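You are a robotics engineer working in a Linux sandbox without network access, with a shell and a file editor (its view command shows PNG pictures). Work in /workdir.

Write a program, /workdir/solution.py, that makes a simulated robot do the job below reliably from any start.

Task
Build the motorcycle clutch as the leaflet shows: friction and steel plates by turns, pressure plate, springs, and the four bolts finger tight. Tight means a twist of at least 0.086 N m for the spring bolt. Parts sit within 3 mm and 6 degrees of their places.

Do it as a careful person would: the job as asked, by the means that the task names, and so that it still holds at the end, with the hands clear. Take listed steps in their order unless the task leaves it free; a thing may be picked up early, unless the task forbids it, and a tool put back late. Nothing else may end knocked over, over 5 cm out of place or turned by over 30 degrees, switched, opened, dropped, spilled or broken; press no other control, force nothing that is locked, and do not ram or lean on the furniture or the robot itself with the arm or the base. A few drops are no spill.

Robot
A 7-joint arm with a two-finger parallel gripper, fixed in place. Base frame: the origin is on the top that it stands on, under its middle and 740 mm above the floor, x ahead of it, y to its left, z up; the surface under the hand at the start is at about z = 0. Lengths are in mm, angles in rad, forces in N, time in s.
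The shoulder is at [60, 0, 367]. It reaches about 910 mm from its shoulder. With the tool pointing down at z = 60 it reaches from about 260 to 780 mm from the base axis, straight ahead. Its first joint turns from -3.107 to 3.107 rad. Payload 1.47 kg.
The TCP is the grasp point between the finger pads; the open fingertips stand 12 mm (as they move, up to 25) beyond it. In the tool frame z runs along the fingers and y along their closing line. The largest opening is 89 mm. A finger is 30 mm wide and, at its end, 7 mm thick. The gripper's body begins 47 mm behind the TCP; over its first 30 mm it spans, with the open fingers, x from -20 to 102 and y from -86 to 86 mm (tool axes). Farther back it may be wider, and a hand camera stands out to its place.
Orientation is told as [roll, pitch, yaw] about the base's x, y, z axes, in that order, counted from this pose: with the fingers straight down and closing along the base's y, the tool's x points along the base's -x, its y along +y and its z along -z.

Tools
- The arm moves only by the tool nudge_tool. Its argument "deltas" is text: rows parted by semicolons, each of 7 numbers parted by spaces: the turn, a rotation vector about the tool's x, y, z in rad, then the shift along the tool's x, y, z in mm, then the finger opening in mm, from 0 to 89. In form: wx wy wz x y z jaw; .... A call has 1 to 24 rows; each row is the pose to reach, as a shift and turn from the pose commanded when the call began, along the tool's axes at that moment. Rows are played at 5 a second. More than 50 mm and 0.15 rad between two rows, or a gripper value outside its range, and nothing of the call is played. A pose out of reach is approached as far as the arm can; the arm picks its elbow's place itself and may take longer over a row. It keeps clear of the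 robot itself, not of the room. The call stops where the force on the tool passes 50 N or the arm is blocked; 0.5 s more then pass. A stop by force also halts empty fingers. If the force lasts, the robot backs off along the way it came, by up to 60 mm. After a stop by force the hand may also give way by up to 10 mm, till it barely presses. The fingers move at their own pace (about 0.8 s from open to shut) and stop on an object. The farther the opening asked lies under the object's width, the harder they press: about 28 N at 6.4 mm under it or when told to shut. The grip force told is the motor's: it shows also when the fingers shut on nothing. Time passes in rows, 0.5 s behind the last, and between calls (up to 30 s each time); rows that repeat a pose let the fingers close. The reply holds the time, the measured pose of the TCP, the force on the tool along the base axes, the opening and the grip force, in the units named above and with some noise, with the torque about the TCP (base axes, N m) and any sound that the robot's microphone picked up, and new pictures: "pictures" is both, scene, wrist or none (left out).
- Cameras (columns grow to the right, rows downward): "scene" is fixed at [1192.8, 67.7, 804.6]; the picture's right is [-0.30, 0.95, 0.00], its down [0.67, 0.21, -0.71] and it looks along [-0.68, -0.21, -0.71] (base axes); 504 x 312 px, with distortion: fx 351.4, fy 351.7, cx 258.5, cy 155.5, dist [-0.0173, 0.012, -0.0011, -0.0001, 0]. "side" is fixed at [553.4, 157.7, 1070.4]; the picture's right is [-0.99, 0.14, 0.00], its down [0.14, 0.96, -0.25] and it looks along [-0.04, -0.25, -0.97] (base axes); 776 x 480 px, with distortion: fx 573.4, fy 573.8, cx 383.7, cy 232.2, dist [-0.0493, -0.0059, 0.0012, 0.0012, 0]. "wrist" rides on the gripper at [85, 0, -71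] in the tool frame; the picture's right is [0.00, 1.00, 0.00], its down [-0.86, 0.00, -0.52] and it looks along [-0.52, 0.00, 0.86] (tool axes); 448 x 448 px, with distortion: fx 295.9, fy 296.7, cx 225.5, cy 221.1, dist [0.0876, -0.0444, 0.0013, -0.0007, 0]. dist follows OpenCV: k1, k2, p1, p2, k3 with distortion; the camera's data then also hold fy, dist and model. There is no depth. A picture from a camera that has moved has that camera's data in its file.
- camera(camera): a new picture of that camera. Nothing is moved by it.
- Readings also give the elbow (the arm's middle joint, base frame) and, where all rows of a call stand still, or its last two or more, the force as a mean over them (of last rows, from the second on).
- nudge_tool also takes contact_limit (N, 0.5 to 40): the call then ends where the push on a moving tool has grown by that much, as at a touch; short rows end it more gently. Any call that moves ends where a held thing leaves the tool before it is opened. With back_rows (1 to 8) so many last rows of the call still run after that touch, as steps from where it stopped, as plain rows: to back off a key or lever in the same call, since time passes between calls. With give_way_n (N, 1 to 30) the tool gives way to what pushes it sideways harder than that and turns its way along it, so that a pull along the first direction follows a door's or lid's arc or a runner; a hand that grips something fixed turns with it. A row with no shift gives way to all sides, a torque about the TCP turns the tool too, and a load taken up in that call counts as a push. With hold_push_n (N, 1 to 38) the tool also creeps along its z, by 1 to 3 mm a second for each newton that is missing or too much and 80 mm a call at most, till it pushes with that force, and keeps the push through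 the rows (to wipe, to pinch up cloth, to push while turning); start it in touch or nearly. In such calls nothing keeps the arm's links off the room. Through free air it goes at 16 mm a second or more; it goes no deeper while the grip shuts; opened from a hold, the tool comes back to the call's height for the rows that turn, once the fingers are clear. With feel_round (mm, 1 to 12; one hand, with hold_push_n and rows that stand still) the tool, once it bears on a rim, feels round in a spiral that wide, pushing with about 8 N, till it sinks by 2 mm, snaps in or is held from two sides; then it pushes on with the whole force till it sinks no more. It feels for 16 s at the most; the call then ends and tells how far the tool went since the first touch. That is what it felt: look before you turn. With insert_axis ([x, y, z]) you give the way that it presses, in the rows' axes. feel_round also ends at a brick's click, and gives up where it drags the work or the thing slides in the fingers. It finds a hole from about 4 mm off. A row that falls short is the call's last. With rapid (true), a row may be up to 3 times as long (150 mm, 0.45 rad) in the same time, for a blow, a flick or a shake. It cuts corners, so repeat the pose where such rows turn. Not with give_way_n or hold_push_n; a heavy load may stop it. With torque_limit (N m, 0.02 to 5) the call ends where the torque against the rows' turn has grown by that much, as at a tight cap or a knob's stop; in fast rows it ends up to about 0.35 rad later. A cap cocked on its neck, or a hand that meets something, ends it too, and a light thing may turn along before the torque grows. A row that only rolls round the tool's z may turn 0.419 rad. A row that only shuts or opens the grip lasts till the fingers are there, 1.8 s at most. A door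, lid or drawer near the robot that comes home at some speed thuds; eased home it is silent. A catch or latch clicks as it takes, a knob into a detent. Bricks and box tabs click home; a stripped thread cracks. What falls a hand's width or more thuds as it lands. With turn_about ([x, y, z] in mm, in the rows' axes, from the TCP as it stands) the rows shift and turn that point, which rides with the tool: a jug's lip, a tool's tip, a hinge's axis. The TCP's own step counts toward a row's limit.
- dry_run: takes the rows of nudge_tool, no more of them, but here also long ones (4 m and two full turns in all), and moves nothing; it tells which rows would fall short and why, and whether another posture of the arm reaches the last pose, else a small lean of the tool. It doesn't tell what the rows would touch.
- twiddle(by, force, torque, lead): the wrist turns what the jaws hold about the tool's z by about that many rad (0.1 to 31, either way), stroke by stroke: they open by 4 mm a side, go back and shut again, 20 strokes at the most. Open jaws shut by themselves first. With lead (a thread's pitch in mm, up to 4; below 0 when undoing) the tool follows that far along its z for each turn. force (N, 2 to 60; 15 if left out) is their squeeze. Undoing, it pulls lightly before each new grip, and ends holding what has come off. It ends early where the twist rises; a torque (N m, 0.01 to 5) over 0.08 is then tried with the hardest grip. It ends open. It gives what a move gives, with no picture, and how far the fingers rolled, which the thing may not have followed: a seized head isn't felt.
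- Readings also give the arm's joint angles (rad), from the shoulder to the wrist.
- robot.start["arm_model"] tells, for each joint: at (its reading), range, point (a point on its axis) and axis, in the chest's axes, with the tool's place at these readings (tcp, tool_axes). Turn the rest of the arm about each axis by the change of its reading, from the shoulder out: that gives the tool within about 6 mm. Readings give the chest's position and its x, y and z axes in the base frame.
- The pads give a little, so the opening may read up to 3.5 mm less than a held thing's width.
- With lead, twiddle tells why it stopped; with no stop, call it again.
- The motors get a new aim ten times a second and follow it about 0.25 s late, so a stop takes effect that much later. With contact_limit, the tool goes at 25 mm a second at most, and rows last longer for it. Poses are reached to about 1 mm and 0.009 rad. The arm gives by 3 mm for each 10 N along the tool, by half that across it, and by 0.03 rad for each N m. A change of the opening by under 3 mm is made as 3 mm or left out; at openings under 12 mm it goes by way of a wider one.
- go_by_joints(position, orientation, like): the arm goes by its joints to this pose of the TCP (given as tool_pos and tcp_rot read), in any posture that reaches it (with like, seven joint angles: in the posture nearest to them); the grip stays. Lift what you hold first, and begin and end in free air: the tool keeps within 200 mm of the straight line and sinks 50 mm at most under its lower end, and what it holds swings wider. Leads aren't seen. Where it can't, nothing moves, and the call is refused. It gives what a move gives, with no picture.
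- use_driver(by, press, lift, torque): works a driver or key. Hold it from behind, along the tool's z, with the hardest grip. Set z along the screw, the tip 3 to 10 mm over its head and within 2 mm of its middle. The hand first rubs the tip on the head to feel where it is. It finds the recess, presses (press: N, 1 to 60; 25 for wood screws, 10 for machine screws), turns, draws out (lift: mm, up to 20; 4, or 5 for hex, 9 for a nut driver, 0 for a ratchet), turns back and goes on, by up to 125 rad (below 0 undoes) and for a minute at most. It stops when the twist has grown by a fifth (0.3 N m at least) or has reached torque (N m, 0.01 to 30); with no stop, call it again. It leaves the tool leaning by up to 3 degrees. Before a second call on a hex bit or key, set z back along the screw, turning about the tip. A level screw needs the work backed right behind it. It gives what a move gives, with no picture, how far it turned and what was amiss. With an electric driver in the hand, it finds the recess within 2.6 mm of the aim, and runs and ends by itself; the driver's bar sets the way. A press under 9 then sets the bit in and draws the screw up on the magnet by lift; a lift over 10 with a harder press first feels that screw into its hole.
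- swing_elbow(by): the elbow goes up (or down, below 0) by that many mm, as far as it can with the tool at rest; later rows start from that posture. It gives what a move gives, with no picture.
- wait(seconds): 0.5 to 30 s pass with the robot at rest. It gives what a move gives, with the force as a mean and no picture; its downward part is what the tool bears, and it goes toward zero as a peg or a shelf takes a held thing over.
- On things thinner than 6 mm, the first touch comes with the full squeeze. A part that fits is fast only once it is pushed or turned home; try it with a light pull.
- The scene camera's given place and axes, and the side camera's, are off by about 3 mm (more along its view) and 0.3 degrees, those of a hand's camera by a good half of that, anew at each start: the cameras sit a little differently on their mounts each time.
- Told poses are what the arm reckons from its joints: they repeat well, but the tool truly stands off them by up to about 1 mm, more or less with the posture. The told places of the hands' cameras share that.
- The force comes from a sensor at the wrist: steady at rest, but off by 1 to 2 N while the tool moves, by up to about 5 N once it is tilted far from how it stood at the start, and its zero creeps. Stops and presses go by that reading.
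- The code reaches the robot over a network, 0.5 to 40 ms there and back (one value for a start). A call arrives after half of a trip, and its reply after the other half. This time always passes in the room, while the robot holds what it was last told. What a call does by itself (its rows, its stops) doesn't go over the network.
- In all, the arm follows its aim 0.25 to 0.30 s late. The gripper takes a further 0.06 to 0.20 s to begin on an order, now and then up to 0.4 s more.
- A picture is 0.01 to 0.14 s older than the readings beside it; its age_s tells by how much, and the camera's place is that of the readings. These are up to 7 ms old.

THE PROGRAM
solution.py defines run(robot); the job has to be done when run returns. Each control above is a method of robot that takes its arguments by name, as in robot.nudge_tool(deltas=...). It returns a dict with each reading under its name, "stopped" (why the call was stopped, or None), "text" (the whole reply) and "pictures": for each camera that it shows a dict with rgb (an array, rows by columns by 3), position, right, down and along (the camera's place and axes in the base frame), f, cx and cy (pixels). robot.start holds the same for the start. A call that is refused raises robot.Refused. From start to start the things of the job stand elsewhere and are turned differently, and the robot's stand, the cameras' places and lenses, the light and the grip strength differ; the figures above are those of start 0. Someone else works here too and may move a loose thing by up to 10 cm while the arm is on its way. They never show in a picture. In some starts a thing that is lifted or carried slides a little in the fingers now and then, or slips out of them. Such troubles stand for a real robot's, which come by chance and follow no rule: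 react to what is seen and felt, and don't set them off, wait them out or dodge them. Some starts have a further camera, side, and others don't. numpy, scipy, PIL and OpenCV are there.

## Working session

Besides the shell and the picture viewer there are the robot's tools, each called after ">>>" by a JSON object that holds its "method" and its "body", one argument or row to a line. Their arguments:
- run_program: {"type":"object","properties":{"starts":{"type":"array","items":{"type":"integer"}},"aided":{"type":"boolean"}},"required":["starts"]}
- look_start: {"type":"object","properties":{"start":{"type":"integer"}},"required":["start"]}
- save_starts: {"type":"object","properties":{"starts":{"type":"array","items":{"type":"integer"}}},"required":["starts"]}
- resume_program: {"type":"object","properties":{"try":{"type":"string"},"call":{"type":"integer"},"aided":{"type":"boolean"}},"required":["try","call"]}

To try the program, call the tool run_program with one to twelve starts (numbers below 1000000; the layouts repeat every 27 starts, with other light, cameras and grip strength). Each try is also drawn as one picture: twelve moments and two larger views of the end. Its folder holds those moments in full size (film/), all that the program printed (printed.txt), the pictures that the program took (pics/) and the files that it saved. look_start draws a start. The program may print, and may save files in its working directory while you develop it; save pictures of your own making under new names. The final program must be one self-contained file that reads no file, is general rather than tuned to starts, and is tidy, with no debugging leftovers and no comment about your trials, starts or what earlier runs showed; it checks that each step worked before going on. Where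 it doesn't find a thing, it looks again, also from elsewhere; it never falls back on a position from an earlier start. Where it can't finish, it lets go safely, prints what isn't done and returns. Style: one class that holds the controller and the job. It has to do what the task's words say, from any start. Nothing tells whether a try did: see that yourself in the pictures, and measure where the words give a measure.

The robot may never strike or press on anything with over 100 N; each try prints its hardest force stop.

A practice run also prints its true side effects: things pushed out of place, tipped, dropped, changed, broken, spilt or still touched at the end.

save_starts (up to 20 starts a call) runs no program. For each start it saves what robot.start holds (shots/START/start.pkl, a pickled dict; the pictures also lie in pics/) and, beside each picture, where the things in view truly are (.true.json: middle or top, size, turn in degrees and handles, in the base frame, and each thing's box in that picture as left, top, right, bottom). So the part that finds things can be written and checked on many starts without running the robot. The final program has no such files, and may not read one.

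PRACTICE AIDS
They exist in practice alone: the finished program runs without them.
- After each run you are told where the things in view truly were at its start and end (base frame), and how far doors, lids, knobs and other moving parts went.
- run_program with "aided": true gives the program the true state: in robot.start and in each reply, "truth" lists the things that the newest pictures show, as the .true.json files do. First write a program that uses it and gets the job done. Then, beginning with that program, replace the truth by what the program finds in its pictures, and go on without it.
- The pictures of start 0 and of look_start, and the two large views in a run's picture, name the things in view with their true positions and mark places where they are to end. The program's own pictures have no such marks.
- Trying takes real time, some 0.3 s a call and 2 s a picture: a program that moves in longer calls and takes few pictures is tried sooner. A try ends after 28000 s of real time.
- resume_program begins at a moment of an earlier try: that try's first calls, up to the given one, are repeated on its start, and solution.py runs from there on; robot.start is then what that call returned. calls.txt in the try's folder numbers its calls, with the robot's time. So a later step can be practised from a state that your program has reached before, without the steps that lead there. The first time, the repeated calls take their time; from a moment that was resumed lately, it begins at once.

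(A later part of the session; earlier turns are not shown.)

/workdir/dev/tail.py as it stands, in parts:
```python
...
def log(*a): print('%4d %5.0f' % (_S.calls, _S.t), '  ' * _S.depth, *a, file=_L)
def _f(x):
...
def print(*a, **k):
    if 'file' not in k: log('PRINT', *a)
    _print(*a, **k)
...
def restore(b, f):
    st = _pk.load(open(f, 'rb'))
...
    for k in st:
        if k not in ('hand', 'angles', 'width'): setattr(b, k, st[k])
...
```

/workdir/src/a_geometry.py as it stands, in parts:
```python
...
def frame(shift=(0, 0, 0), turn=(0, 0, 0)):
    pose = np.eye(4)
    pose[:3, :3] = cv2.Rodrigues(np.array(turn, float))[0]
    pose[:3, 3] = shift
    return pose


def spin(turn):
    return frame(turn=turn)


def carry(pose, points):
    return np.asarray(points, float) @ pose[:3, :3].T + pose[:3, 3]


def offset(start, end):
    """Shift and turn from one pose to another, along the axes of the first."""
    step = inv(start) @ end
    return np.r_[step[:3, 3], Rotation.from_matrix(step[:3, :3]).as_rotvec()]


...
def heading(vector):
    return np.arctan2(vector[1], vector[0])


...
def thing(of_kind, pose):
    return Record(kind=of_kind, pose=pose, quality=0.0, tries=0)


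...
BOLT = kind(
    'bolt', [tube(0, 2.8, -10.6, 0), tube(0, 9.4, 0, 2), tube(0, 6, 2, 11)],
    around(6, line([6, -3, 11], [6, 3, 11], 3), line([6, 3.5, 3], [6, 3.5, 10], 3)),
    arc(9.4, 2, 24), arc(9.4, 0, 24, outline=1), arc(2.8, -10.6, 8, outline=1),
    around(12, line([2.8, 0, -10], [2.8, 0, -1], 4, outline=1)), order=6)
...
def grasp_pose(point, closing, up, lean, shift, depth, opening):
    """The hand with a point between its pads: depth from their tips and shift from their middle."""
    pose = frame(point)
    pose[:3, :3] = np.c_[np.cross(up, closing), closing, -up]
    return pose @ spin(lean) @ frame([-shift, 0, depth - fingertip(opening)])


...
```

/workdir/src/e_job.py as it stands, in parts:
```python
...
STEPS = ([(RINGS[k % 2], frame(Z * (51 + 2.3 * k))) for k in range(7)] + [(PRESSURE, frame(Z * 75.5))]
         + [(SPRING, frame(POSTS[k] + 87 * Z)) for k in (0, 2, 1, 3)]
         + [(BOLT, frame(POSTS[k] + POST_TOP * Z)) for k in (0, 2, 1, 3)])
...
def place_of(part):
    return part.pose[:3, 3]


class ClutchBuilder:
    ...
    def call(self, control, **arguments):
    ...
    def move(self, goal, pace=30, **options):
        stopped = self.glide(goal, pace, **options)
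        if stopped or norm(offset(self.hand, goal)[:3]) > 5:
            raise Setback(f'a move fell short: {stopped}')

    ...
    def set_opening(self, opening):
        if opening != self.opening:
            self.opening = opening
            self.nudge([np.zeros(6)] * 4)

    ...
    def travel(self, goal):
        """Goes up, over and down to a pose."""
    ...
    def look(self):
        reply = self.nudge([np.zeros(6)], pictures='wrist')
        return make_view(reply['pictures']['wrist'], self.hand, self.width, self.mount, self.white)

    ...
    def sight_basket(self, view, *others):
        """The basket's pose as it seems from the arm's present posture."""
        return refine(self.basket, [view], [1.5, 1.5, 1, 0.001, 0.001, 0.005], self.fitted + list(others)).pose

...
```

```bash
cd /workdir; cat dev/mk dev/tail.py dev/hook.py dev/lg dev/lib.py dev/plan_all.py; ls dev runs | head -100; cat dev/resume.txt
```

```text
#!/bin/sh
cd /workdir; cat src/*.py dev/tail.py > solution.py; python3 -m py_compile solution.py


# ---- development logging
import pickle as _pk, time as _t, traceback as _tb, os as _os, sys as _sys
np.set_printoptions(precision=1, suppress=True, linewidth=200)
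_C = open('c.txt', 'w', buffering=1); _L = open('log.txt', 'w', buffering=1); _S = Record(n=0, calls=0, t0=_t.time(), t=0, truth=None, depth=0)
def log(*a): print('%4d %5.0f' % (_S.calls, _S.t), '  ' * _S.depth, *a, file=_L)
def _f(x):
    if isinstance(x, np.ndarray) and x.shape == (4, 4):
        return '<%.1f %.1f %.1f|y%.0f t%.1f>' % (*x[:3, 3], np.degrees(heading(x[:3, 1])) - 90, np.degrees(tilt(x)))
    if isinstance(x, Record):
        if hasattr(x, 'kind'): return '%s%sq%.2f' % (x.kind.name[:3], _f(x.pose), x.quality)
        if hasattr(x, 'told'): return 'v%d' % x.n
        if hasattr(x, 'name'): return x.name
        return '{' + ' '.join('%s=%s' % (k, _f(v)) for k, v in vars(x).items()) + '}'
    if isinstance(x, (list, tuple)): return '[' + ' '.join(map(_f, x)) + ']'
    if isinstance(x, float): return '%.2f' % x
    return str(x)
class _Robot:
    def __init__(s, r): s.r = r; s.start = r.start; s.Refused = r.Refused
    def __getattr__(s, name):
        def call(**kw):
            _S.calls += 1
            try: d = getattr(s.r, name)(**kw)
            except Exception as e: log('REFUSED', name, e); raise
            _S.t = d.get('t', _S.t); _S.truth = d.get('truth', _S.truth); _S.last = d
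            _print(_S.calls, _sys._getframe(3).f_code.co_name, _sys._getframe(4).f_code.co_name, name, (kw.get('deltas') or '').split(';')[-1], {k: v for k, v in kw.items() if k not in ('deltas', 'like', 'orientation')}, '->', d.get('tool_pos'), d.get('tcp_rot'), 'F', d.get('contact_force'), 'w', d.get('gripper_width'), d.get('stopped'), file=_C)
            if d.get('stopped') or name == 'twiddle' or 'sound' in d.get('text', '') or 'heard' in d.get('text', ''):
                log('*', name, (d.get('stopped') or '')[:60], d.get('tool_pos'), 'F', d.get('contact_force'), 'w', d.get('gripper_width'), {k: v for k, v in d.items() if k not in _KEYS and not k.startswith('stop')} or '')
            if name == 'go_by_joints' and abs(np.array(d['joint angles']) - kw['like']).max() > .3: log('POSTURE', np.round(kw['like'], 2).tolist(), d['joint angles'])
            return d
        return call
_KEYS = ['t', 'tool_pos', 'tcp_rot', 'contact_force', 'torque', 'gripper_width', 'grip_force', 'joint angles', 'elbow', 'chest position', 'chest axes', 'stopped', 'text', 'pictures', 'truth', 'mean force', "joints allow a turn about the tool's z of"]
def _wrap(name, after=None):
    f = getattr(ClutchBuilder, name)
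    def g(self, *a, **k):
        t = _t.process_time(); _S.depth += 1
        try: r = f(self, *a, **k)
        except Exception as e:
            _S.depth -= 1; log(name, 'RAISED', repr(e)); raise
        _S.depth -= 1
        if name == 'plan_release' and _sys._getframe(1).f_code.co_name == 'surcharge': return r
        log(name, _f(r) if r is not None else '', _f(after(self)) if after else '', '(%.0fs)' % (_t.process_time() - t) if _t.process_time() - t > 3 else '')
        return r
    setattr(ClutchBuilder, name, g)
_look = ClutchBuilder.look
def _look2(self):
    v = _look(self); _S.n += 1; v.n = _S.n
    _pk.dump(dict(pic=_S.last['pictures']['wrist'], hand=self.hand, jaw=self.width, mount=self.mount, white=self.white, truth=_S.last.get('truth'), by=_sys._getframe(1).f_code.co_name,
                  call=_S.calls, things=[(t.kind.name, t.pose.copy()) for t in self.things()], held=self.held and (self.held.kind.name, self.held.pose.copy())), open('v%03d.pkl' % _S.n, 'wb'))
    return v
ClutchBuilder.look = _look2
def _err(self):
    if not _S.truth or not self.held: return ''
    p = (self.hand @ self.held.pose)[:3, 3]; T = _S.truth['things'] if isinstance(_S.truth, dict) else _S.truth
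    t = min(T, key=lambda t: norm(t['centre'] - p)); return 'true-est %s tilt %s' % (t['centre'] - p, t['tilt'])
for _n, _a in dict(locate_basket=lambda s: [s.basket, s.bench], calibrate_camera=lambda s: [s.basket, s.mount * [1, 1, 1, 1e3, 1e3, 1e3]], survey=lambda s: s.loose,
                   inspect=None, plan_grasp=None, plan_release=None, pick=lambda s: [s.width, s.held, s.angles], measure_held=lambda s: [s.held, s.width, 'v%d' % _S.n, _err(s)],
                   place=lambda s: [s.hand, getattr(s, 'short', 0), s.angles], tighten=None, check=lambda s: 'v%d' % _S.n, is_seated=lambda s: 'v%d' % _S.n, feel_in=lambda s: s.hand, set_down=lambda s: s.hand,  recover=None, let_go=None).items():
    if hasattr(ClutchBuilder, _n): _wrap(_n, _a)
_fit = ClutchBuilder.fit
def _fit2(self, of_kind, seat):
    log('=====', of_kind.name, len(self.fitted))
    _pk.dump({k: v for k, v in vars(self).items() if k not in ('robot',)}, open('state%d.pkl' % _S.calls, 'wb'))
    return _fit(self, of_kind, seat)
ClutchBuilder.fit = _fit2
_print = print
def print(*a, **k):
    if 'file' not in k: log('PRINT', *a)
    _print(*a, **k)
def run(robot):
    b = ClutchBuilder(_Robot(robot))
    try:
        if _os.path.exists('/workdir/dev/hook.py'): exec(open('/workdir/dev/hook.py').read(), globals(), dict(b=b))
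        else: b.build()
    except Exception:
        _tb.print_exc(file=_L); _print('CRASH', _tb.format_exc()[-150:])
    _print('fitted', len(b.fitted), 'real', round(_t.time() - _S.t0))
def restore(b, f):
    st = _pk.load(open(f, 'rb'))
    K = {k.name: k for k in (BASKET, FRICTION, STEEL, PRESSURE, SPRING, BOLT, STAND, RACKS, GROUND, LEAFLET)}
    for k in st:
        if k not in ('hand', 'angles', 'width'): setattr(b, k, st[k])
    for t in b.fixed + b.fitted + b.loose + [b.bench]: t.kind = K[t.kind.name]
import glob
cfg=open('/workdir/dev/resume.txt').read().split()
restore(b,glob.glob('/workdir/runs/%s*/state%s.pkl'%tuple(cfg[:2]))[0])
for of_kind, seat in STEPS[len(b.fitted):]: b.fit(of_kind, seat)
#!/bin/sh
# print log of run N (prefix), cut
cat /workdir/runs/$1*/log.txt | grep -v '^  File\|^    [a-z~^]' | cut -c1-${2:-230}
import glob, pickle, json, os, time
src=''.join(open(f).read() for f in sorted(glob.glob('/workdir/src/*.py')))
exec(compile(src,'src','exec'))
np.set_printoptions(precision=2,suppress=True,linewidth=170)
def pose_of(d):
    T=np.eye(4); T[:3,:3]=d['R']; T[:3,3]=d['p']; return T
def old_view(f,mount=np.zeros(6),white=np.ones(3)):
    d=pickle.load(open(f,'rb')); v=make_view(d['pic'],pose_of(d),d.get('jaw',89),mount,white); v.d=d; return v
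def draw(view,parts,size=None,sc=3,others=(),layer=None):
    im=np.clip(view.rgb if layer is None else np.dstack([view.layers[layer]*2.5]*3),0,255).astype(np.uint8)
    im=(im*(0.6+0.4*view.free[...,None])).astype(np.uint8)
    im=cv2.resize(im,None,fx=sc,fy=sc,interpolation=cv2.INTER_CUBIC)
    for p in parts:
        e=visible_edges(p,view,others)
        if len(e):
            for u in edge_pixels(view,p.pose,e)[0]: cv2.circle(im,tuple(np.round((u+.5)*sc-.5).astype(int)),1 if sc>1.5 else 0,(255,0,0),-1)
    if size:
        c=project(view,parts[0].pose[:3,3]+(70*Z if parts[0].kind is BASKET else 0))*sc
        im=cv2.getRectSubPix(im,(int(size*sc),int(size*sc)),tuple(np.clip(c,0,447*sc).tolist()))
    return im
def label(im,t):
    cv2.putText(im,t,(3,14),0,0.45,(255,255,0),1); return im
def sheet(ims,cols,out='v/m.png'):
    H=max(i.shape[0] for i in ims); W=max(i.shape[1] for i in ims)
    ims=[cv2.copyMakeBorder(i,0,H-i.shape[0],0,W-i.shape[1],0) for i in ims]
    while len(ims)%cols: ims.append(ims[0]*0)
    cv2.imwrite(out,np.vstack([np.hstack(ims[i:i+cols]) for i in range(0,len(ims),cols)])[:,:,::-1])
def truth(s):
    T={}
    for f in glob.glob(f'/workdir/shots/{s%27}/pics/*.true.json'):
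        for t in json.load(open(f))['things']: T[(t['name'],tuple(t['centre']))]=t
    return list(T.values())
STARTS=[1,3,4,5,8,10,13,17,20,22,23,26]
def residuals(part,views,groups,others=(),reach=2):
    """mean signed residual (mm, along the in-plane outward normal of the edge) per group"""
    out={}
    for v in views:
        e=visible_edges(part,v,others)
        if len(e)<5: continue
        px,n=edge_pixels(v,part.pose,e); q,w=nearest_edges(v.layers[part.kind.layer],px,n,reach)
        r=((q-px)*n).sum(1)
        for name,(sel,dirn) in groups.items():
            k=sel(e)&(w>.5); d=dirn(e)
            g=((project(v,carry(part.pose,e[:,:3]+d*.1))-px)*n).sum(1)*10
            k&=abs(g)>0.6*abs(g).max()
            out.setdefault(name,[]).extend((r[k]/g[k]).tolist())
    return out
rad=lambda e: e[:,:3]*[1,1,0]/norm(e[:,:2],axis=1,keepdims=True)
rr=lambda e: norm(e[:,:2],axis=1)
def report(R):
    for k,v in R.items():
        if len(v): print('%-10s n=%4d q25 %.2f med %.2f q75 %.2f'%(k,len(v),*np.percentile(v,[25,50,75])))
KINDS={k.name:k for k in (BASKET,FRICTION,STEEL,PRESSURE,SPRING,BOLT,STAND,RACKS,GROUND,LEAFLET)}
def load_state(f):
    b=ClutchBuilder.__new__(ClutchBuilder); vars(b).update(pickle.load(open(f,'rb')))
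    for t in b.fixed+b.fitted+b.loose+[b.bench]+([b.held] if b.held else []): t.kind=KINDS[t.kind.name]
    return b
def load_view(f):
    d=pickle.load(open(f,'rb')); v=make_view(d['pic'],d['hand'],d['jaw'],d['mount'],d['white']); v.d=d
    v.things=[thing(KINDS[n],p) for n,p in d['things']]; v.held=d['held'] and thing(KINDS[d['held'][0]],d['hand']@d['held'][1]); return v
def F(x):
    if isinstance(x,np.ndarray): return '<%.1f %.1f %.1f|y%.0f t%.1f>' % (*x[:3, 3], np.degrees(heading(x[:3, 1])) - 90, np.degrees(tilt(x)))
    return '%s%sq%.2f' % (x.kind.name[:3], F(x.pose), x.quality)
import sys
exec(open('/workdir/dev/lib.py').read())
def world(s):
    d=pickle.load(open(f'/workdir/shots/{s}/start.pkl','rb'))
    class Rb: start=d
    b=ClutchBuilder(Rb); T=truth(s)
    fr=[t for t in T if t['name']=='friction plate']
    yaw=np.radians(np.median([t['yaw'] for t in fr]))
    mid=np.mean([t['centre'] for t in fr],0)*[1,1,0]
    st=np.mean([t['centre'] for t in T if t['name'] in('steel plate','pressure plate')],0)*[1,1,0]
    sm=np.mean([t['centre'] for t in T if 'spring' in t['name']],0)*[1,1,0]
    st=np.mean([t['centre'] for t in T if t['name'] in('steel plate',)],0)*[1,1,0]; c=mid
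    for k in range(4):
        B=frame(c,Z*(yaw+k*pi/2))
        if B[:3,0]@(mid-st)>400: break
    B=B@frame([-262.5,-60,0]); b.bench=thing(GROUND,B); b.basket=thing(BASKET,B.copy()); b.fixed+=[b.basket,thing(LEAFLET,B),thing(RACKS,B)]
    for t in T:
        k=KINDS[{'clutch spring':'spring','spring bolt':'bolt'}.get(t['name'],t['name'])]
        c=np.array(t['centre'])
        if k is FRICTION: c[2]=17.5
        if k is PRESSURE: c[2]=15.5
        if k is BOLT and t['tilt']>90: c[2]=8.8
        a=np.radians(t['yaw'])+pi/2*(k is SPRING)
        if k is BOLT and t['tilt']>90: a=heading(B[:3,1])+.1
        p=thing(k,frame(c,Z*a)@spin(Y*np.radians(t['tilt']))); b.loose.append(p)
    return b
if __name__=='__main__':
  for s in map(int,sys.argv[1:]):
    b=world(s); out=[]
    for k,seat in STEPS:
        site=b.basket.pose@seat
        parts=[p for p in b.loose if p.kind is k]
        if not parts: out.append(k.name+' MISSING'); continue
        part=parts[0]; t=time.process_time()
        plan=b.plan_grasp(part,seat); t=time.process_time()-t
        if plan is None: pl=b.plan_grasp(part); out.append('RELOC '+str(pl and '%.0f lean%.0f d%.1f w%d'%(pl.total,np.degrees(tilt(pl.pose)),pl.depth,pl.width)))
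        if plan is None or plan.total>12 or t>8 or tilt(part.pose)>.3: out.append('%s r%.0f t%.0f: %s %.0fs'%(k.name[:3],norm(part.pose[:2,3]),np.degrees(tilt(part.pose)),plan and '%.0f lean%.0f d%.1f'%(plan.total,np.degrees(tilt(plan.pose)),plan.depth),t))
        b.loose=[p for p in b.loose if p is not part]; b.fitted.append(thing(k,site))
    print(s,'basket r%.0f'%norm(b.basket.pose[:2,3]),' | '.join(out),flush=True)
dev:
base.py
cal.pkl
cal3.npy
cam.py
e1.py
e2.py
e3.py
e4.py
e5.py
e6.py
e7.py
e8.py
fitb.py
hook.py
lg
lib.py
mk
mont.py
ovg.py
pk.py
plan_all.py
resume.txt
t1.py
t10.py
t11.py
t12.py
t13.py
t14.py
t2.py
t3.py
t4.py
t5.py
t6.py
t7.py
t8.py
t9.py
tail.py
vis0.py

runs:
003_start3
004_start3
005_start3
006_start3
007_start3
008_start3
009_start1
009_start10
009_start13
009_start17
009_start20
009_start22
009_start23
009_start26
009_start3
009_start4
009_start5
009_start8
010_start3
011_start3
012_start2
013_start2
014_start2
015_start2
016_start2
017_start2
018_start2
019_start2
019_start7
020_start2
019_start2 262
```

```bash
cd /workdir; dev/lg 020_start2 220 | tail -90; ls runs/020_start2 | head -30; grep -n twiddle runs/020_start2/c.txt
```

```text
  19   387    measure_held pre<477.9 -171.3 122.9|y-135 t0.1>q0.53 [pre<7.6 -0.3 30.1|y-90 t25.9>q0.53 20.70 v5 true-est [0.1 0.3 3.1] tilt 0] 
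  21   390    measure_held pre<477.9 -171.6 105.0|y-135 t0.1>q0.56 [pre<7.5 -0.1 30.1|y-90 t25.8>q0.56 20.70 v6 true-est [ 0.1 -0.4  2. ] tilt 0] 
  23   393    feel_in  <482.7 -176.0 117.2|y-225 t25.9> 
  26   396  place  [<486.4 -179.6 148.1|y-225 t25.8> 0 [-0.5  0.6  0.   1.8  0.1  1.2  0.2]] 
  30   402  check  v7 
  30   402  ===== spring 8
  38   412  inspect spr<606.1 -99.1 17.0|y-183 t0.3>q0.67  
  38   412  plan_grasp {cost=0.40 least=5 depth=10.00 width=17 opening=23 pose=<606.0 -99.1 43.1|y-213 t0.3> touch=False total=1.03}  
  50   430  pick  [17.20 spr<-0.5 -0.0 26.5|y-30 t0.5>q0.00 [-0.2  0.7 -0.   1.9  0.   0.6  0.4]] 
  51   430    measure_held spr<605.4 -99.1 32.0|y-183 t0.6>q0.32 [spr<-0.8 -0.2 26.8|y-30 t0.7>q0.32 17.20 v12 true-est [1.6 0.1 1. ] tilt 0] 
  51   430    plan_release {cost=0.23 seat=<19.1 19.1 87.0|y60 t0.0> pose=<451.3 -172.1 113.1|y-195 t0.7> rise=2.00 total=1.33}  
  55   435    measure_held spr<450.8 -172.0 128.6|y-165 t0.1>q0.32 [spr<-0.7 0.2 26.6|y-30 t0.6>q0.32 17.20 v13 true-est [1.2 0.  0.4] tilt 1] 
  57   437    measure_held spr<451.1 -171.6 111.9|y-165 t0.2>q0.32 [spr<-0.9 -0.3 26.6|y-30 t0.7>q0.32 17.20 v14 true-est [ 0.9 -0.4  0.1] tilt 1] 
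  59   441    feel_in  <451.4 -172.5 115.0|y-195 t0.6> 
  62   445  place  [<451.0 -172.0 146.8|y-195 t0.6> 0 [-0.4  0.2 -0.1  2.4  0.   0.5 -0.2]] 
  66   450  check  v15 
  66   450  ===== spring 9
  74   460  inspect spr<565.2 -110.8 11.2|y90 t0.2>q0.67  
  74   460  plan_grasp {cost=0.21 least=5 depth=10.00 width=17 opening=23 pose=<565.2 -110.7 37.3|y-180 t0.2> touch=False total=0.82}  
  90   482  pick  [16.30 spr<-0.2 0.0 26.1|y-270 t0.5>q0.00 [-0.2  0.6  0.   2.  -0.   0.5 -0.2]] 
  91   482    measure_held spr<566.2 -110.5 27.5|y90 t0.5>q0.23 [spr<-0.3 -0.5 26.0|y-270 t0.6>q0.23 16.30 v20 true-est [-0.2  0.5 -0.5] tilt 0] 
  91   482    plan_release {cost=0.17 seat=<-19.1 -19.1 87.0|y-60 t0.0> pose=<504.9 -172.1 112.3|y-195 t0.6> rise=2.00 total=0.96}  
  95   486    measure_held spr<505.0 -171.7 129.1|y76 t0.3>q0.22 [spr<-0.6 -0.6 26.1|y-270 t0.6>q0.22 16.30 v21 true-est [ 0.  -0.3 -1.1] tilt 0] 
  97   488    measure_held spr<504.9 -171.6 111.2|y75 t0.3>q0.20 [spr<-0.6 -0.5 26.2|y-270 t0.7>q0.20 16.30 v22 true-est [ 0.1 -0.4 -0.2] tilt 1] 
 100   493    feel_in  <504.8 -171.8 114.5|y-194 t0.7> 
 103   497  place  [<504.7 -171.8 146.9|y-194 t0.7> 0 [-0.4  0.3  0.   2.2 -0.   0.6 -0.1]] 
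 107   502  check  v23 
 107   502  ===== spring 10
 114   511  inspect spr<580.3 -149.6 10.8|y-88 t0.9>q0.66  
 114   511  plan_grasp {cost=0.05 least=5 depth=10.00 width=17 opening=23 pose=<580.1 -150.0 36.8|y-193 t0.9> touch=False total=0.65}  
 131   534  pick  [16.30 spr<-0.4 -0.0 26.2|y-105 t0.4>q0.00 [-0.3  0.7 -0.   1.9  0.   0.5 -0.1]] 
 132   535    measure_held spr<580.2 -149.2 27.1|y-88 t1.0>q0.29 [spr<-0.1 -0.1 26.2|y-105 t0.5>q0.29 16.30 v28 true-est [ 0.8  0.2 -0.1] tilt 0] 
 132   535    plan_release {cost=0.11 seat=<-19.1 19.1 87.0|y-240 t0.0> pose=<478.2 -199.1 112.5|y-210 t0.5> rise=3.50 total=1.00}  
 136   539    measure_held spr<478.1 -199.0 128.9|y-105 t0.2>q0.28 [spr<-0.2 -0.1 26.4|y-105 t0.4>q0.28 16.30 v29 true-est [0.9 0.  0.1] tilt 1] 
 138   541    measure_held spr<477.5 -198.7 111.0|y-105 t0.3>q0.24 [spr<-0.4 0.1 26.2|y-105 t0.4>q0.24 16.30 v30 true-est [0.5 0.7 0. ] tilt 1] 
 145   549    feel_in  <477.9 -199.0 116.0|y-210 t0.5> 
 148   553  place  [<477.7 -198.8 147.8|y-210 t0.5> 0 [-0.4  0.3 -0.   2.3  0.   0.6  0.1]] 
 152   558  check  v31 
 152   558  ===== spring 11
 159   567  inspect spr<511.1 -4.4 17.1|y-182 t2.5>q0.67  
 159   567  plan_grasp {cost=0.54 least=5 depth=10.00 width=17 opening=23 pose=<511.9 -5.3 43.1|y-212 t2.5> touch=False total=1.13}  
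 172   586  pick  [16.30 spr<0.5 -0.0 26.1|y-30 t0.4>q0.00 [-0.   0.5  0.   2.3  0.1  0.4  0.5]] 
 173   586    measure_held spr<512.0 -4.0 32.4|y-182 t2.8>q0.28 [spr<0.5 0.1 26.3|y-30 t0.4>q0.28 16.30 v36 true-est [1.  0.  0.6] tilt 0] 
 173   586    plan_release {cost=0.11 seat=<19.1 -19.1 87.0|y60 t0.0> pose=<477.3 -144.4 112.6|y-195 t0.4> rise=3.50 total=0.84}  
 177   591    measure_held spr<478.1 -145.1 128.3|y-165 t0.2>q0.30 [spr<0.3 0.4 26.4|y-30 t0.5>q0.30 16.30 v37 true-est [0.9 0.1 0.7] tilt 3] 
 179   593    measure_held spr<477.9 -144.6 111.4|y-165 t0.3>q0.30 [spr<0.2 0.2 26.6|y-30 t0.6>q0.30 16.30 v38 true-est [1.1 0.6 0.6] tilt 3] 
 181   597    feel_in  <477.5 -144.8 116.8|y-195 t0.4> 
 184   601  place  [<477.1 -144.7 148.8|y-194 t0.4> 0 [-0.3  0.2 -0.   2.4 -0.   0.6 -0.1]] 
 188   606  check  v39 
 188   606  ===== bolt 12
 196   618  inspect bol<580.4 -42.5 16.1|y-121 t0.7>q0.50  
 196   618  plan_grasp {cost=0.45 least=4 depth=7.00 width=14 opening=20 pose=<580.1 -42.8 45.2|y-211 t0.7> touch=False total=0.53}  
 208   635  pick  [12.00 bol<0.3 0.0 29.9|y-90 t0.4>q0.00 [-0.1  0.6  0.   2.   0.   0.5  0.4]] 
 209   636    measure_held bol<580.1 -42.6 31.5|y-121 t0.8>q0.22 [bol<0.4 0.2 30.1|y-90 t0.3>q0.22 12.00 v44 true-est [0.9 0.6 1.5] tilt 0] 
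 209   636    plan_release {cost=0.16 seat=<19.1 19.1 97.0|y-255 t0.0> pose=<450.8 -171.4 126.4|y-210 t0.3> rise=6.50 total=0.16}  
 213   640    measure_held bol<451.1 -171.5 128.3|y-120 t0.1>q0.20 [bol<0.5 -0.1 30.2|y-90 t0.3>q0.20 12.00 v45 true-est [ 0.9 -0.5  0.7] tilt 1] 
 215   642    measure_held bol<451.1 -171.4 111.3|y-120 t0.1>q0.15 [bol<0.3 -0.2 30.2|y-90 t0.3>q0.15 12.00 v46 true-est [ 0.9 -0.6  0.7] tilt 1] 
 222   648      * nudge_tool stopped in row 6: the force on the tool changed by as much a [450.5, -171.5, 132.4] F [0.2, 0.2, -0.2] w 12.0 
 222   648    feel_in  <450.5 -171.5 132.4|y-210 t0.3> 
 225   652  place  [<450.4 -172.5 164.3|y-210 t0.3> 0 [-0.4  0.1 -0.   2.4 -0.   0.6  0.1]] 
 237   731    * twiddle  [450.6, -172.2, 132.4] F [0.2, -0.4, -0.1] w 18.9 {'fingers rolled': 19.216, 'strokes': 8}
 238   779    * twiddle the grip shut on nothing [450.5, -172.6, 133.2] F [0.3, -0.4, -0.2] w 0.0 {'fingers rolled': 8.535, 'strokes': 4}
 239   780  tighten   
 242   785  check  v48 
 242   785  ===== bolt 13
 250   795  inspect   
 260   806  inspect bol<650.3 -20.9 10.4|y89 t0.1>q0.47  
 260   806  plan_grasp {cost=3.02 least=4 depth=5.80 width=14 opening=20 pose=<654.2 -21.0 40.3|y-181 t11.5> touch=False total=3.12}  
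 277   828  pick  [12.00 bol<1.8 0.0 30.5|y90 t10.9>q0.00 [-0.   0.9 -0.   1.4  0.   1.  -0. ]] 
 278   829    measure_held bol<649.6 -20.6 25.6|y89 t0.2>q0.24 [bol<1.5 0.0 30.5|y90 t10.9>q0.24 12.00 v55 true-est [1.4 0.6 1.4] tilt 1] 
 278   829    plan_release {cost=0.16 seat=<-19.1 -19.1 97.0|y-60 t0.0> pose=<509.0 -173.0 126.5|y-195 t10.9> rise=6.50 total=0.16}  
 282   835    measure_held bol<504.1 -172.5 129.8|y75 t0.2>q0.20 [bol<1.5 0.4 30.7|y90 t10.9>q0.20 12.00 v56 true-est [0.9 0.5 1.2] tilt 1] 
 284   837    measure_held bol<504.6 -172.4 110.7|y75 t0.1>q0.18 [bol<1.0 0.3 30.5|y90 t10.9>q0.18 12.00 v57 true-est [1.4 0.4 1.3] tilt 1] 
 288   841      * nudge_tool stopped in row 6: the force on the tool changed by as much a [508.9, -173.4, 132.6] F [0.1, -0.3, 0.0] w 12.0 
 288   841    feel_in  <508.9 -173.4 132.6|y-195 t10.9> 
 291   845  place  [<510.8 -174.2 164.8|y-195 t10.9> 0 [-0.4  0.4 -0.   2.  -0.   1.  -0.1]] 
 303   916    * twiddle  [505.3, -172.7, 131.3] F [0.4, -0.4, -0.4] w 18.9 {'fingers rolled': 19.199, 'strokes': 7}
 304   964    * twiddle the grip shut on nothing [503.7, -171.8, 133.1] F [0.4, -0.4, 0.1] w 0.0 {'fingers rolled': 8.36, 'strokes': 4}
 305   965  tighten   
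 308   970  check  v59 
 308   970  ===== bolt 14
 315   983  inspect bol<476.8 -98.7 0.8|y-233 t34.3>q0.37  
 315   983  plan_grasp   
 315   983  plan_grasp   
 315   983  pick RAISED AttributeError("'NoneType' object has no attribute 'pose'")
Traceback (most recent call last):
AttributeError: 'NoneType' object has no attribute 'pose'
c.txt
calls.txt
film
film.png
log.txt
pics
printed.txt
solution.py
state0.pkl
state107.pkl
state152.pkl
state188.pkl
state242.pkl
state30.pkl
state308.pkl
state66.pkl
v001.pkl
v002.pkl
v003.pkl
v004.pkl
v005.pkl
v006.pkl
v007.pkl
v008.pkl
v009.pkl
v010.pkl
v011.pkl
v012.pkl
v013.pkl
v014.pkl
237:237 g fit twiddle  {'by': 31, 'force': 15, 'torque': 0.12, 'lead': 1.0} -> [450.6, -172.2, 132.4] [0.014, -0.005, -0.775] F [0.2, -0.4, -0.1] w 18.9 None
238:238 g fit twiddle  {'by': 31, 'force': 15, 'torque': 0.12, 'lead': 1.0} -> [450.5, -172.6, 133.2] [0.009, -0.009, 0.272] F [0.3, -0.4, -0.2] w 0.0 the grip shut on nothing
303:303 g fit twiddle  {'by': 31, 'force': 15, 'torque': 0.12, 'lead': 1.0} -> [505.3, -172.7, 131.3] [-0.009, -0.007, -0.723] F [0.4, -0.4, -0.4] w 18.9 None
304:304 g fit twiddle  {'by': 31, 'force': 15, 'torque': 0.12, 'lead': 1.0} -> [503.7, -171.8, 133.1] [-0.01, 0.011, 0.749] F [0.4, -0.4, 0.1] w 0.0 the grip shut on nothing
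```

View /workdir/start0/pics/000_side.png

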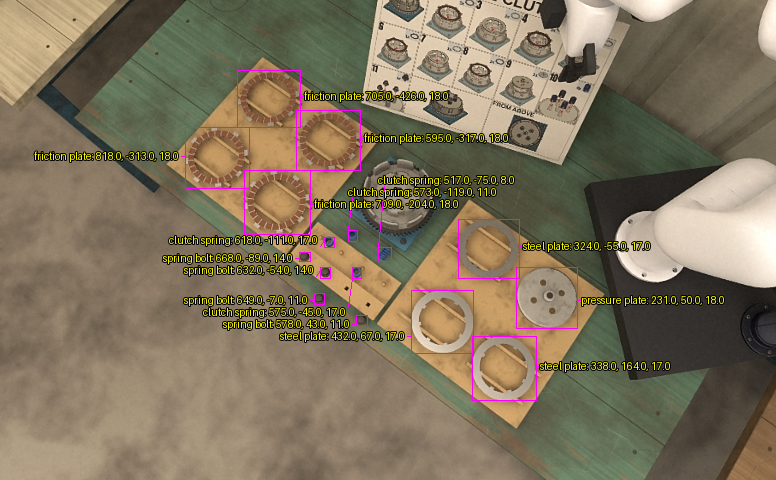

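```bash
cd /workdir; ls v | head -50; ls runs/003_start3 runs/003_start3/pics | head -40; ls runs/004_start3/pics | head -30
```

```text
m.png
m2.png
scene0.png
scene1.png
scene2.png
runs/003_start3:
basket0.pkl
basket0.png
calls.txt
film
film.png
leaf0.pkl
leaf0.png
leaf1.pkl
leaf1.png
leaf2.pkl
leaf2.png
pics
printed.txt
solution.py

runs/003_start3/pics:
000_scene.json
000_scene.png
000_side.json
000_side.png
000_wrist.json
000_wrist.png
003_wrist.json
003_wrist.png
006_wrist.json
006_wrist.png
008_wrist.json
008_wrist.png
012_wrist.json
012_wrist.png
000_scene.json
000_scene.png
000_side.json
000_side.png
000_wrist.json
000_wrist.png
007_wrist.json
007_wrist.png
011_wrist.json
011_wrist.png
014_wrist.json
014_wrist.png
018_wrist.json
018_wrist.png
021_wrist.json
021_wrist.png
025_wrist.json
025_wrist.png
028_wrist.json
028_wrist.png
032_wrist.json
032_wrist.png
035_wrist.json
035_wrist.png
039_wrist.json
039_wrist.png
047_wrist.json
047_wrist.png
053_wrist.json
053_wrist.png
```

```bash
cd /workdir; python3 -c "
import cv2,numpy as np
ims=[cv2.imread(f'runs/003_start3/leaf{i}.png') for i in range(3)]
print([i.shape for i in ims])
ims=[cv2.resize(i,(640,640),interpolation=cv2.INTER_CUBIC) for i in ims]
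cv2.imwrite('v/m.png',np.hstack(ims))"
```

```text
[(448, 448, 3), (448, 448, 3), (448, 448, 3)]
```

View /workdir/v/m.png

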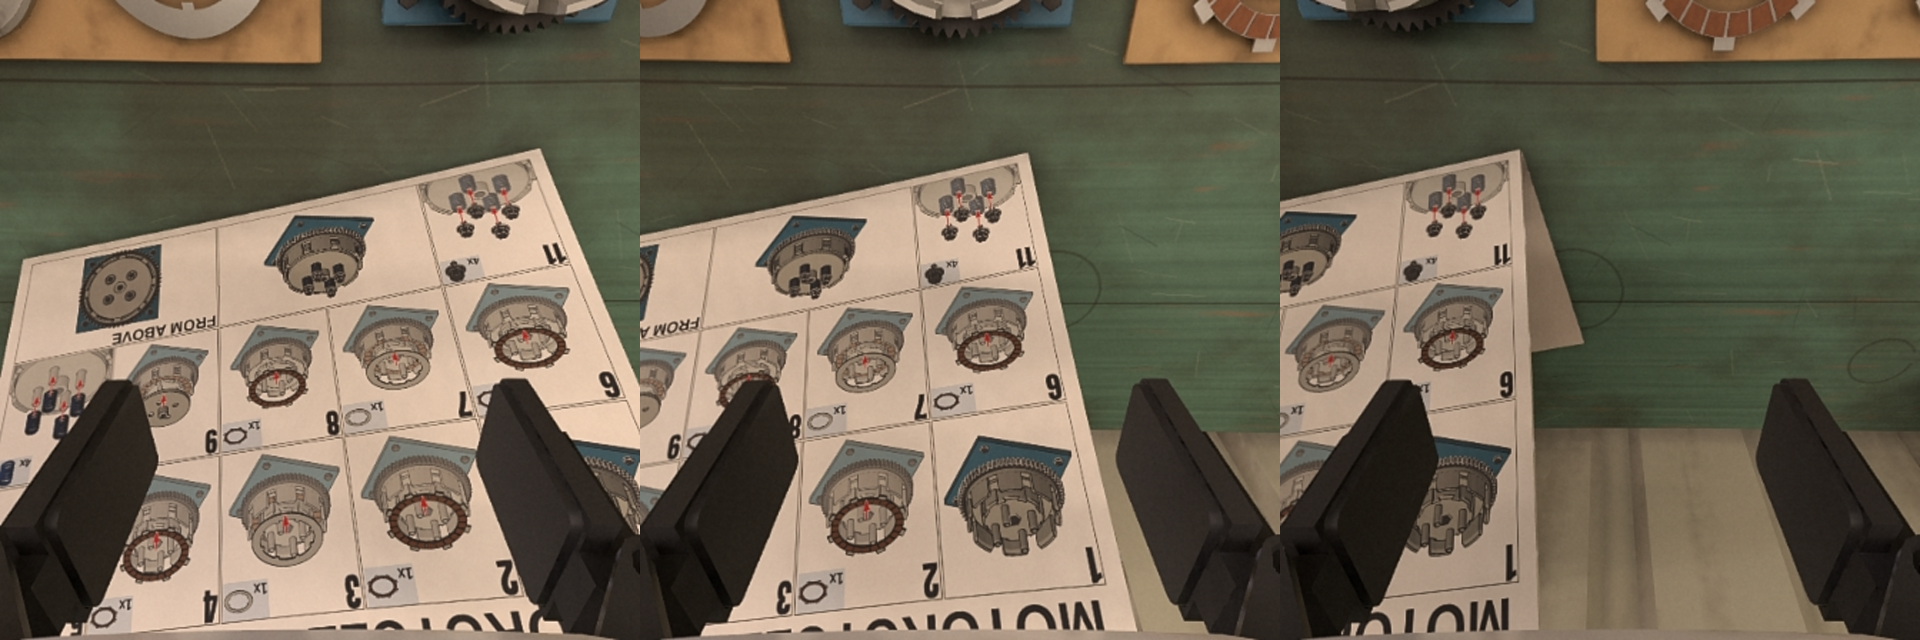

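```bash
cd /workdir; grep -l twiddle runs/*/calls.txt; for r in 007 008 010 011; do grep -B3 -A1 twiddle runs/${r}_*/calls.txt | cut -c1-250; done; grep -n -B12 -A12 twiddle runs/008_start3/solution.py | head -80; cat runs/008_start3/printed.txt | cut -c1-700 | tail -30
```

```text
runs/008_start3/calls.txt
runs/020_start2/calls.txt
170 210.5 s nudge_tool
171 210.5 s camera
172 210.5 s camera
173 277.1 s twiddle
174 277.1 s camera
175 354.4 s twiddle
176 354.4 s camera
--
190 369.4 s nudge_tool
191 369.4 s camera
192 369.4 s camera
193 430.9 s twiddle
194 430.9 s camera
195 506.3 s twiddle
196 506.3 s camera
113-        b.move(P,step=4,contact_limit=3); b.snap(tag+'b'); b.move(b.cp,jaw=0,hold=3); b.show('shut'); b.move(P+[0,0,110]); b.snap(tag+'c')
114-        b.move(post+[0,0,150]); b.move(post+[0,0,138],hold=1); b.snap(tag+'d')
115-        b.move(post+[0,0,116],step=2,contact_limit=2); b.show('touch')
116-        b.move(b.cp,jaw=24,hold=3); b.move(b.cp+[0,0,40]); b.snap(tag+'e'); tr('clutch spring')
117-    def bolt(C,top,yaw,post,tag):
118-        R=tool(yaw)
119-        P=np.array([C[0],C[1],top-6+26])
120-        jump(b,P+[0,0,110],R); b.move(P+[0,0,30],R,jaw=30,hold=1); b.snap(tag+'a')
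121-        b.move(P,step=4,contact_limit=3); b.show('down');b.snap(tag+'b'); b.move(b.cp,jaw=0,hold=3); b.show('shut'); b.move(P+[0,0,110]); b.snap(tag+'c')
122-        b.move(post+[0,0,155],tool(pi)); b.move(post+[0,0,142],hold=1); b.snap(tag+'d')
123-        b.move(post+[0,0,120],step=1.5,contact_limit=3); b.show('touch'); b.snap(tag+'e'); tr('spring bolt')
124-        for k in range(4):
125:            d=b.take(robot.twiddle(by=31,force=15,torque=0.12,lead=1.0)); print(d['text']); tr('spring bolt')
126-            b.cp,b.cR=b.p.copy(),b.R.copy(); b.jaw=d['gripper_width']
127-            if d['stopped']: break
128-        b.move(b.cp+[0,0,40],jaw=30); b.snap(tag+'f')
129-    b.move(b.p+[0,0,30])
130-    spring([563,154],28,posts[0],'s0')
131-    spring([491,145],28,posts[1],'s1')
132-    bolt([485,209],25,pi,posts[0],'b0')
133-    bolt([445,251],22,np.radians(50+120),posts[1],'b1')
tool_pos: [490.8, 35.6, 130.7]
tcp_rot: [0.009, 0.009, -0.178]
contact_force: [0.1, 0.1, -0.2]
mean force: [0.09, 0.11, -0.27]
torque: [-0.03, 0.03, -0.01]
gripper_width: 21.3
grip_force: 0.0
joint angles: [0.86, 0.346, -0.752, 2.363, 0.459, 0.576, 3.063]
elbow: [174.9, 78.9, 630.1]
chest position: [0.0, 0.0, 367.0]
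chest axes: [[1.0, 0.0, 0.0], [0.0, 1.0, 0.0], [0.0, 0.0, 1.0]]
fingers rolled: 19.024
strokes: 7
[([573.0, 257.0, 11.0], 99.0, 0, [0.0, 22.0]), ([612.0, 249.0, 11.0], 59.0, 0, [0.0, 22.0]), ([529.0, 36.0, 97.0], 129.0, 0, [86.0, 108.0]), ([491.0, 36.0, 100.0], 80.0, 0, [89.0, 111.0])]
t: 506.3
tool_pos: [490.5, 35.5, 127.1]
tcp_rot: [-0.005, -0.012, 2.616]
contact_force: [0.2, 0.1, -0.1]
mean force: [0.1, 0.06, -0.18]
torque: [-0.04, 0.04, 0.0]
gripper_width: 19.2
grip_force: 0.0
joint angles: [0.3, 0.262, -0.211, 2.381, 0.134, 0.515, 0.504]
elbow: [183.0, 27.0, 637.0]
chest position: [0.0, 0.0, 367.0]
chest axes: [[1.0, 0.0, 0.0], [0.0, 1.0, 0.0], [0.0, 0.0, 1.0]]
fingers rolled: 16.598
strokes: 8
stopped: the twist at the wrist rose to the torque asked for
[([573.0, 257.0, 11.0], 99.0, 0, [0.0, 22.0]), ([612.0, 249.0, 11.0], 59.0, 0, [0.0, 22.0]), ([529.0, 36.0, 97.0], 129.0, 0, [86.0, 108.0]), ([491.0, 36.0, 97.0], 179.0, 0, [86.0, 108.0])]
```

```bash
cd /workdir; grep -n "touch\|tool_pos\|rolled\|stopped\|strokes\|gripper_width" runs/008_start3/printed.txt | cut -c1-200 | tail -40; sed -n 228,240p runs/020_start2/c.txt | cut -c1-300
```

```text
3:touch t 181.9 p [529.1, 36.0, 115.3] r [0.0, -0.003, -3.142] F [-0.2, 0.3, 0.1] T [-0.06, -0.02, 0.0] w 17.3 g 21.3 q [0.117, 0.379, -0.04, 2.238, 0.03, 0.529, 0.056] stop None
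7:touch t 196.5 p [491.6, 36.1, 123.3] r [0.0, -0.003, -3.14] F [0.2, 0.3, 0.5] T [-0.04, 0.03, 0.01] w 17.3 g 21.0 q [0.124, 0.267, -0.038, 2.384, 0.021, 0.494, 0.068] stop stopped in row 10: the for
12:touch t 210.5 p [529.0, 35.7, 138.1] r [0.001, -0.003, -3.14] F [-0.2, 0.0, -0.3] T [-0.03, 0.03, 0.0] w 13.5 g 20.8 q [0.162, 0.321, -0.084, 2.239, 0.045, 0.586, 0.042] stop stopped in row 4: the 
15:tool_pos: [529.6, 35.5, 133.0]
20:gripper_width: 21.3
26:fingers rolled: 19.024
27:strokes: 7
30:tool_pos: [528.9, 35.5, 129.1]
35:gripper_width: 21.3
41:fingers rolled: 18.151
42:strokes: 8
43:stopped: it turns too hard, or the strokes slip, at about 0.11 N m
48:touch t 369.4 p [491.2, 35.3, 134.0] r [0.002, -0.002, 3.14] F [0.2, 0.1, -0.1] T [-0.06, 0.04, -0.01] w 13.5 g 20.8 q [0.204, 0.237, -0.117, 2.386, 0.052, 0.522, 0.047] stop stopped in row 7: the 
51:tool_pos: [490.8, 35.6, 130.7]
56:gripper_width: 21.3
62:fingers rolled: 19.024
63:strokes: 7
66:tool_pos: [490.5, 35.5, 127.1]
71:gripper_width: 19.2
77:fingers rolled: 16.598
78:strokes: 8
79:stopped: the twist at the wrist rose to the torque asked for
228 glide move nudge_tool -0.0020 -0.0020 -0.0014 -0.142 -0.259 2.147 24.0 {} -> [451.5, -171.9, 158.2] [0.003, -0.004, 2.726] F [0.1, -0.4, -0.3] w 23.9 None
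229 look _look2 nudge_tool 0.0000 0.0000 0.0000 0.000 0.000 0.000 24.0 {'pictures': 'wrist'} -> [451.4, -171.7, 157.8] [0.003, -0.004, 2.726] F [0.2, -0.4, -0.3] w 23.9 None
230 glide move nudge_tool 0.0030 0.0039 -0.0017 -0.451 0.292 13.106 24.0 {} -> [450.3, -171.3, 144.3] [-0.002, 0.004, 2.735] F [0.1, 0.0, -0.1] w 23.9 None
231 glide move nudge_tool -0.0021 -0.0041 0.0073 0.663 0.258 -0.395 24.0 {} -> [450.9, -172.2, 145.6] [0.003, -0.003, 2.722] F [0.2, 0.0, -0.1] w 23.9 None
232 glide move nudge_tool 0.0029 0.0029 -0.0057 -0.247 -0.330 0.903 24.0 {} -> [450.6, -172.4, 144.3] [-0.002, 0.003, 2.731] F [0.2, -0.1, -0.1] w 23.9 None
233 glide move nudge_tool -0.0020 -0.0031 0.0033 -0.050 -0.633 -0.396 24.0 {} -> [450.2, -171.2, 144.0] [0.002, -0.002, 2.725] F [-0.4, -0.3, -0.1] w 23.9 None
234 glide move nudge_tool 0.0020 0.0019 -0.0027 0.795 0.305 -0.698 24.0 {} -> [451.7, -171.8, 145.5] [0.002, 0.0, 2.726] F [0.1, -0.2, -0.2] w 23.9 None
235 glide move nudge_tool 0.0020 -0.0001 -0.0017 -0.819 0.359 0.804 24.0 {} -> [450.6, -172.2, 144.1] [0.002, 0.0, 2.726] F [0.3, -0.3, -0.1] w 23.9 None
236 glide move nudge_tool  0.0020 -0.0001 -0.0017 0.026 -0.472 11.402 24.0 {'contact_limit': 3} -> [450.8, -171.3, 133.6] [-0.005, -0.005, 2.735] F [0.3, -0.2, -0.1] w 23.9 None
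237 g fit twiddle  {'by': 31, 'force': 15, 'torque': 0.12, 'lead': 1.0} -> [450.6, -172.2, 132.4] [0.014, -0.005, -0.775] F [0.2, -0.4, -0.1] w 18.9 None
238 g fit twiddle  {'by': 31, 'force': 15, 'torque': 0.12, 'lead': 1.0} -> [450.5, -172.6, 133.2] [0.009, -0.009, 0.272] F [0.3, -0.4, -0.2] w 0.0 the grip shut on nothing
239 glide move nudge_tool  -0.0000 0.0000 -0.0000 -0.270 0.270 -29.998 0.0 {} -> [450.5, -172.6, 162.6] [0.009, -0.009, 0.272] F [0.4, -0.5, -0.3] w 0.0 None
240 set_opening look_at nudge_tool  0.0000 0.0000 0.0000 0.000 0.000 0.000 89.0 {} -> [450.5, -172.5, 162.3] [0.009, -0.009, 0.272] F [0.3, -0.3, -0.4] w 88.8 None
```

```bash
cd /workdir; head -3 runs/020_start2/calls.txt; grep -n twiddle runs/020_start2/calls.txt; tail -2 runs/020_start2/calls.txt; ls -la --time-style=full-iso runs/020_start2/v04[5-9].pkl; ls shots | tr '\n' ' '; cat shots/2/pics/000_scene.true.json | head -c 900
```

```text
1 1.2 s nudge_tool
2 4.9 s go_by_joints
3 5.6 s nudge_tool
499:499 730.8 s twiddle
500:500 778.8 s twiddle
565:565 916.4 s twiddle
566:566 963.6 s twiddle
576 982.6 s nudge_tool
577 983.4 s nudge_tool
-rw-r--r-- 1 agent agent 608965 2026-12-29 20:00:59.271211088 +0000 runs/020_start2/v045.pkl
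-rw-r--r-- 1 agent agent 608965 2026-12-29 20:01:01.448208932 +0000 runs/020_start2/v046.pkl
-rw-r--r-- 1 agent agent 608803 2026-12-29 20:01:10.540514814 +0000 runs/020_start2/v047.pkl
-rw-r--r-- 1 agent agent 608970 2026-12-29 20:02:32.655003063 +0000 runs/020_start2/v048.pkl
-rw-r--r-- 1 agent agent 608970 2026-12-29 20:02:34.818372867 +0000 runs/020_start2/v049.pkl
0 1 10 11 12 13 14 15 16 17 18 19 2 20 21 22 23 24 25 26 3 4 5 6 7 8 9 {"time_s": 0.0, "things": [{"name": "friction plate", "centre": [709.0, -204.0, 18.0], "size": [126.0, 126.0, 3.0], "yaw": 135.0, "tilt": 0, "foot_top_z": [16.0, 19.0], "box": [191, 193, 238, 235]}, {"name": "steel plate", "centre": [447.0, 67.0, 17.0], "size": [113.0, 113.0, 2.0], "yaw": 137.0, "tilt": 0, "foot_top_z": [16.0, 18.0], "box": [311, 142, 350, 174]}, {"name": "friction plate", "centre": [595.0, -317.0, 18.0], "size": [126.0, 126.0, 3.0], "yaw": 135.0, "tilt": 0, "foot_top_z": [16.0, 19.0], "box": [168, 152, 212, 188]}, {"name": "steel plate", "centre": [329.0, -44.0, 17.0], "size": [113.0, 113.0, 2.0], "yaw": 133.0, "tilt": 0, "foot_top_z": [16.0, 18.0], "box": [284, 108, 319, 135]}, {"name": "friction plate", "centre": [818.0, -313.0, 18.0], "size": [126.0, 126.0, 3.0], "yaw": 135.0, "tilt": 0, "foot_top_z": [16.0, 19.0], "box": [135, 219, 184, 266]}, {"name": "steel plate"
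```

```bash
cd /workdir; cat > dev/hook.py <<'E'
restore(b,'/workdir/runs/020_start2/state188.pkl')
b.opening=19
seat=STEPS[12][1]
bolt = thing(BOLT, b.basket.pose @ seat @ frame(6.5 * Z))
way = carry(spin(Z * heading(place_of(bolt) - b.arm.points[0])), -Y)
pose = grasp_pose(place_of(bolt) + 11 * Z, way, Z, 0 * Z, 0, 7.5, 14)
b.set_opening(24)
b.travel(frame(Z * 25) @ pose)
view = b.look()
pose = b.sight_basket(view, bolt) @ inv(b.basket.pose) @ pose
log('goal',_f(pose))
def tr():
    b.call('camera',camera='scene') if False else None
    r=b.robot.camera(camera='wrist'); T=r.get('truth'); T=T['things'] if isinstance(T,dict) else T
    log([ (t['centre'],t['yaw'],t['foot_top_z']) for t in T if t['name']=='spring bolt' and t['centre'][2]>80])
b.move(pose, 3, contact_limit=3); log(_f(b.hand)); tr()
rolled=0
for k in range(6):
    r=b.call('twiddle', by=9, force=15, torque=0.12, lead=1.0); rolled+=r['fingers rolled']; log(r['text'][-300:].replace('\n',' | '), r['tcp_rot']); tr()
    if r['stopped']: break
    b.opening=b.width
    g=frame(-Z*min(6.5,rolled/2/pi))@pose; g=g@spin(Z*offset(g,b.hand)[5])
    b.move(g,3); log(_f(g),_f(b.hand))
E
dev/mk
```

```text
(no output)
```

>>> {"method": "resume_program", "body": {
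  "try": "020_start2",
  "call": 487,
  "aided": true
}}

```text
start 2: the program ran to its end; ended at 658 s after 5 calls; force stops 0; side effects: none; picture: runs/021_start2/film.png
truly, at the start (base frame, mm): friction plate middle [709.0, -204.0, 18.0], turned 135.0 degrees; steel plate middle [447.0, 67.0, 17.0], turned 137.0 degrees; friction plate middle [595.0, -317.0, 18.0], turned 135.0 degrees; steel plate middle [329.0, -44.0, 17.0], turned 133.0 degrees; friction plate middle [818.0, -313.0, 18.0], turned 135.0 degrees; steel plate middle [337.0, 168.0, 17.0], turned 135.0 degrees; friction plate middle [705.0, -426.0, 18.0], turned 135.0 degrees; pressure plate middle [233.0, 64.0, 18.0], turned 139.0 degrees; clutch spring middle [581.0, -149.0, 11.0], turned -159.0 degrees; clutch spring middle [607.0, -99.0, 17.0], turned 121.0 degrees; clutch spring middle [566.0, -111.0, 11.0], turned -35.0 degrees; clutch spring middle [512.0, -4.0, 17.0], turned -103.0 degrees; spring bolt middle [697.0, -74.0, 11.0], turned 16.0 degrees; spring bolt middle [651.0, -21.0, 11.0], turned 89.0 degrees; spring bolt middle [581.0, -42.0, 17.0], turned -2.0 degrees; spring bolt middle [589.0, 47.0, 11.0], turned -61.0 degrees
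truly, at the end (base frame, mm): steel plate middle [480.0, -171.0, 58.0], turned 45.0 degrees; friction plate middle [479.0, -172.0, 65.0], turned 46.0 degrees; steel plate middle [479.0, -172.0, 63.0], turned 46.0 degrees; friction plate middle [479.0, -172.0, 60.0], turned 45.0 degrees; pressure plate middle [479.0, -172.0, 78.0], turned 45.0 degrees; clutch spring middle [478.0, -198.0, 87.0], turned -173.0 degrees; clutch spring middle [452.0, -172.0, 87.0], turned 136.0 degrees; clutch spring middle [505.0, -172.0, 87.0], turned -50.0 degrees; clutch spring middle [479.0, -145.0, 87.0], turned -86.0 degrees; spring bolt middle [697.0, -74.0, 11.0], turned 16.0 degrees; spring bolt middle [651.0, -21.0, 11.0], turned 89.0 degrees; spring bolt middle [452.0, -172.0, 103.0], turned 1.0 degrees; spring bolt middle [589.0, 47.0, 11.0], turned -61.0 degrees; leaflet middle [293.0, -397.0, 133.0], turned 151.0 degrees
CRASH ^^^^^^^^^^^^^^^^^^^^^^^^^^^^^^^^^^^^^^^^
  File "<string>", line 16, in <module>
  File "<string>", line 14, in tr
NameError: name 'b' is not defined

fitted 12 real 152
```

```bash
cd /workdir; sed -i "s/exec(open('\/workdir\/dev\/hook.py').read(), globals(), dict(b=b))/globals()['b'] = b; exec(open('\/workdir\/dev\/hook.py').read(), globals())/" dev/tail.py; dev/mk
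```

```text
(no output)
```

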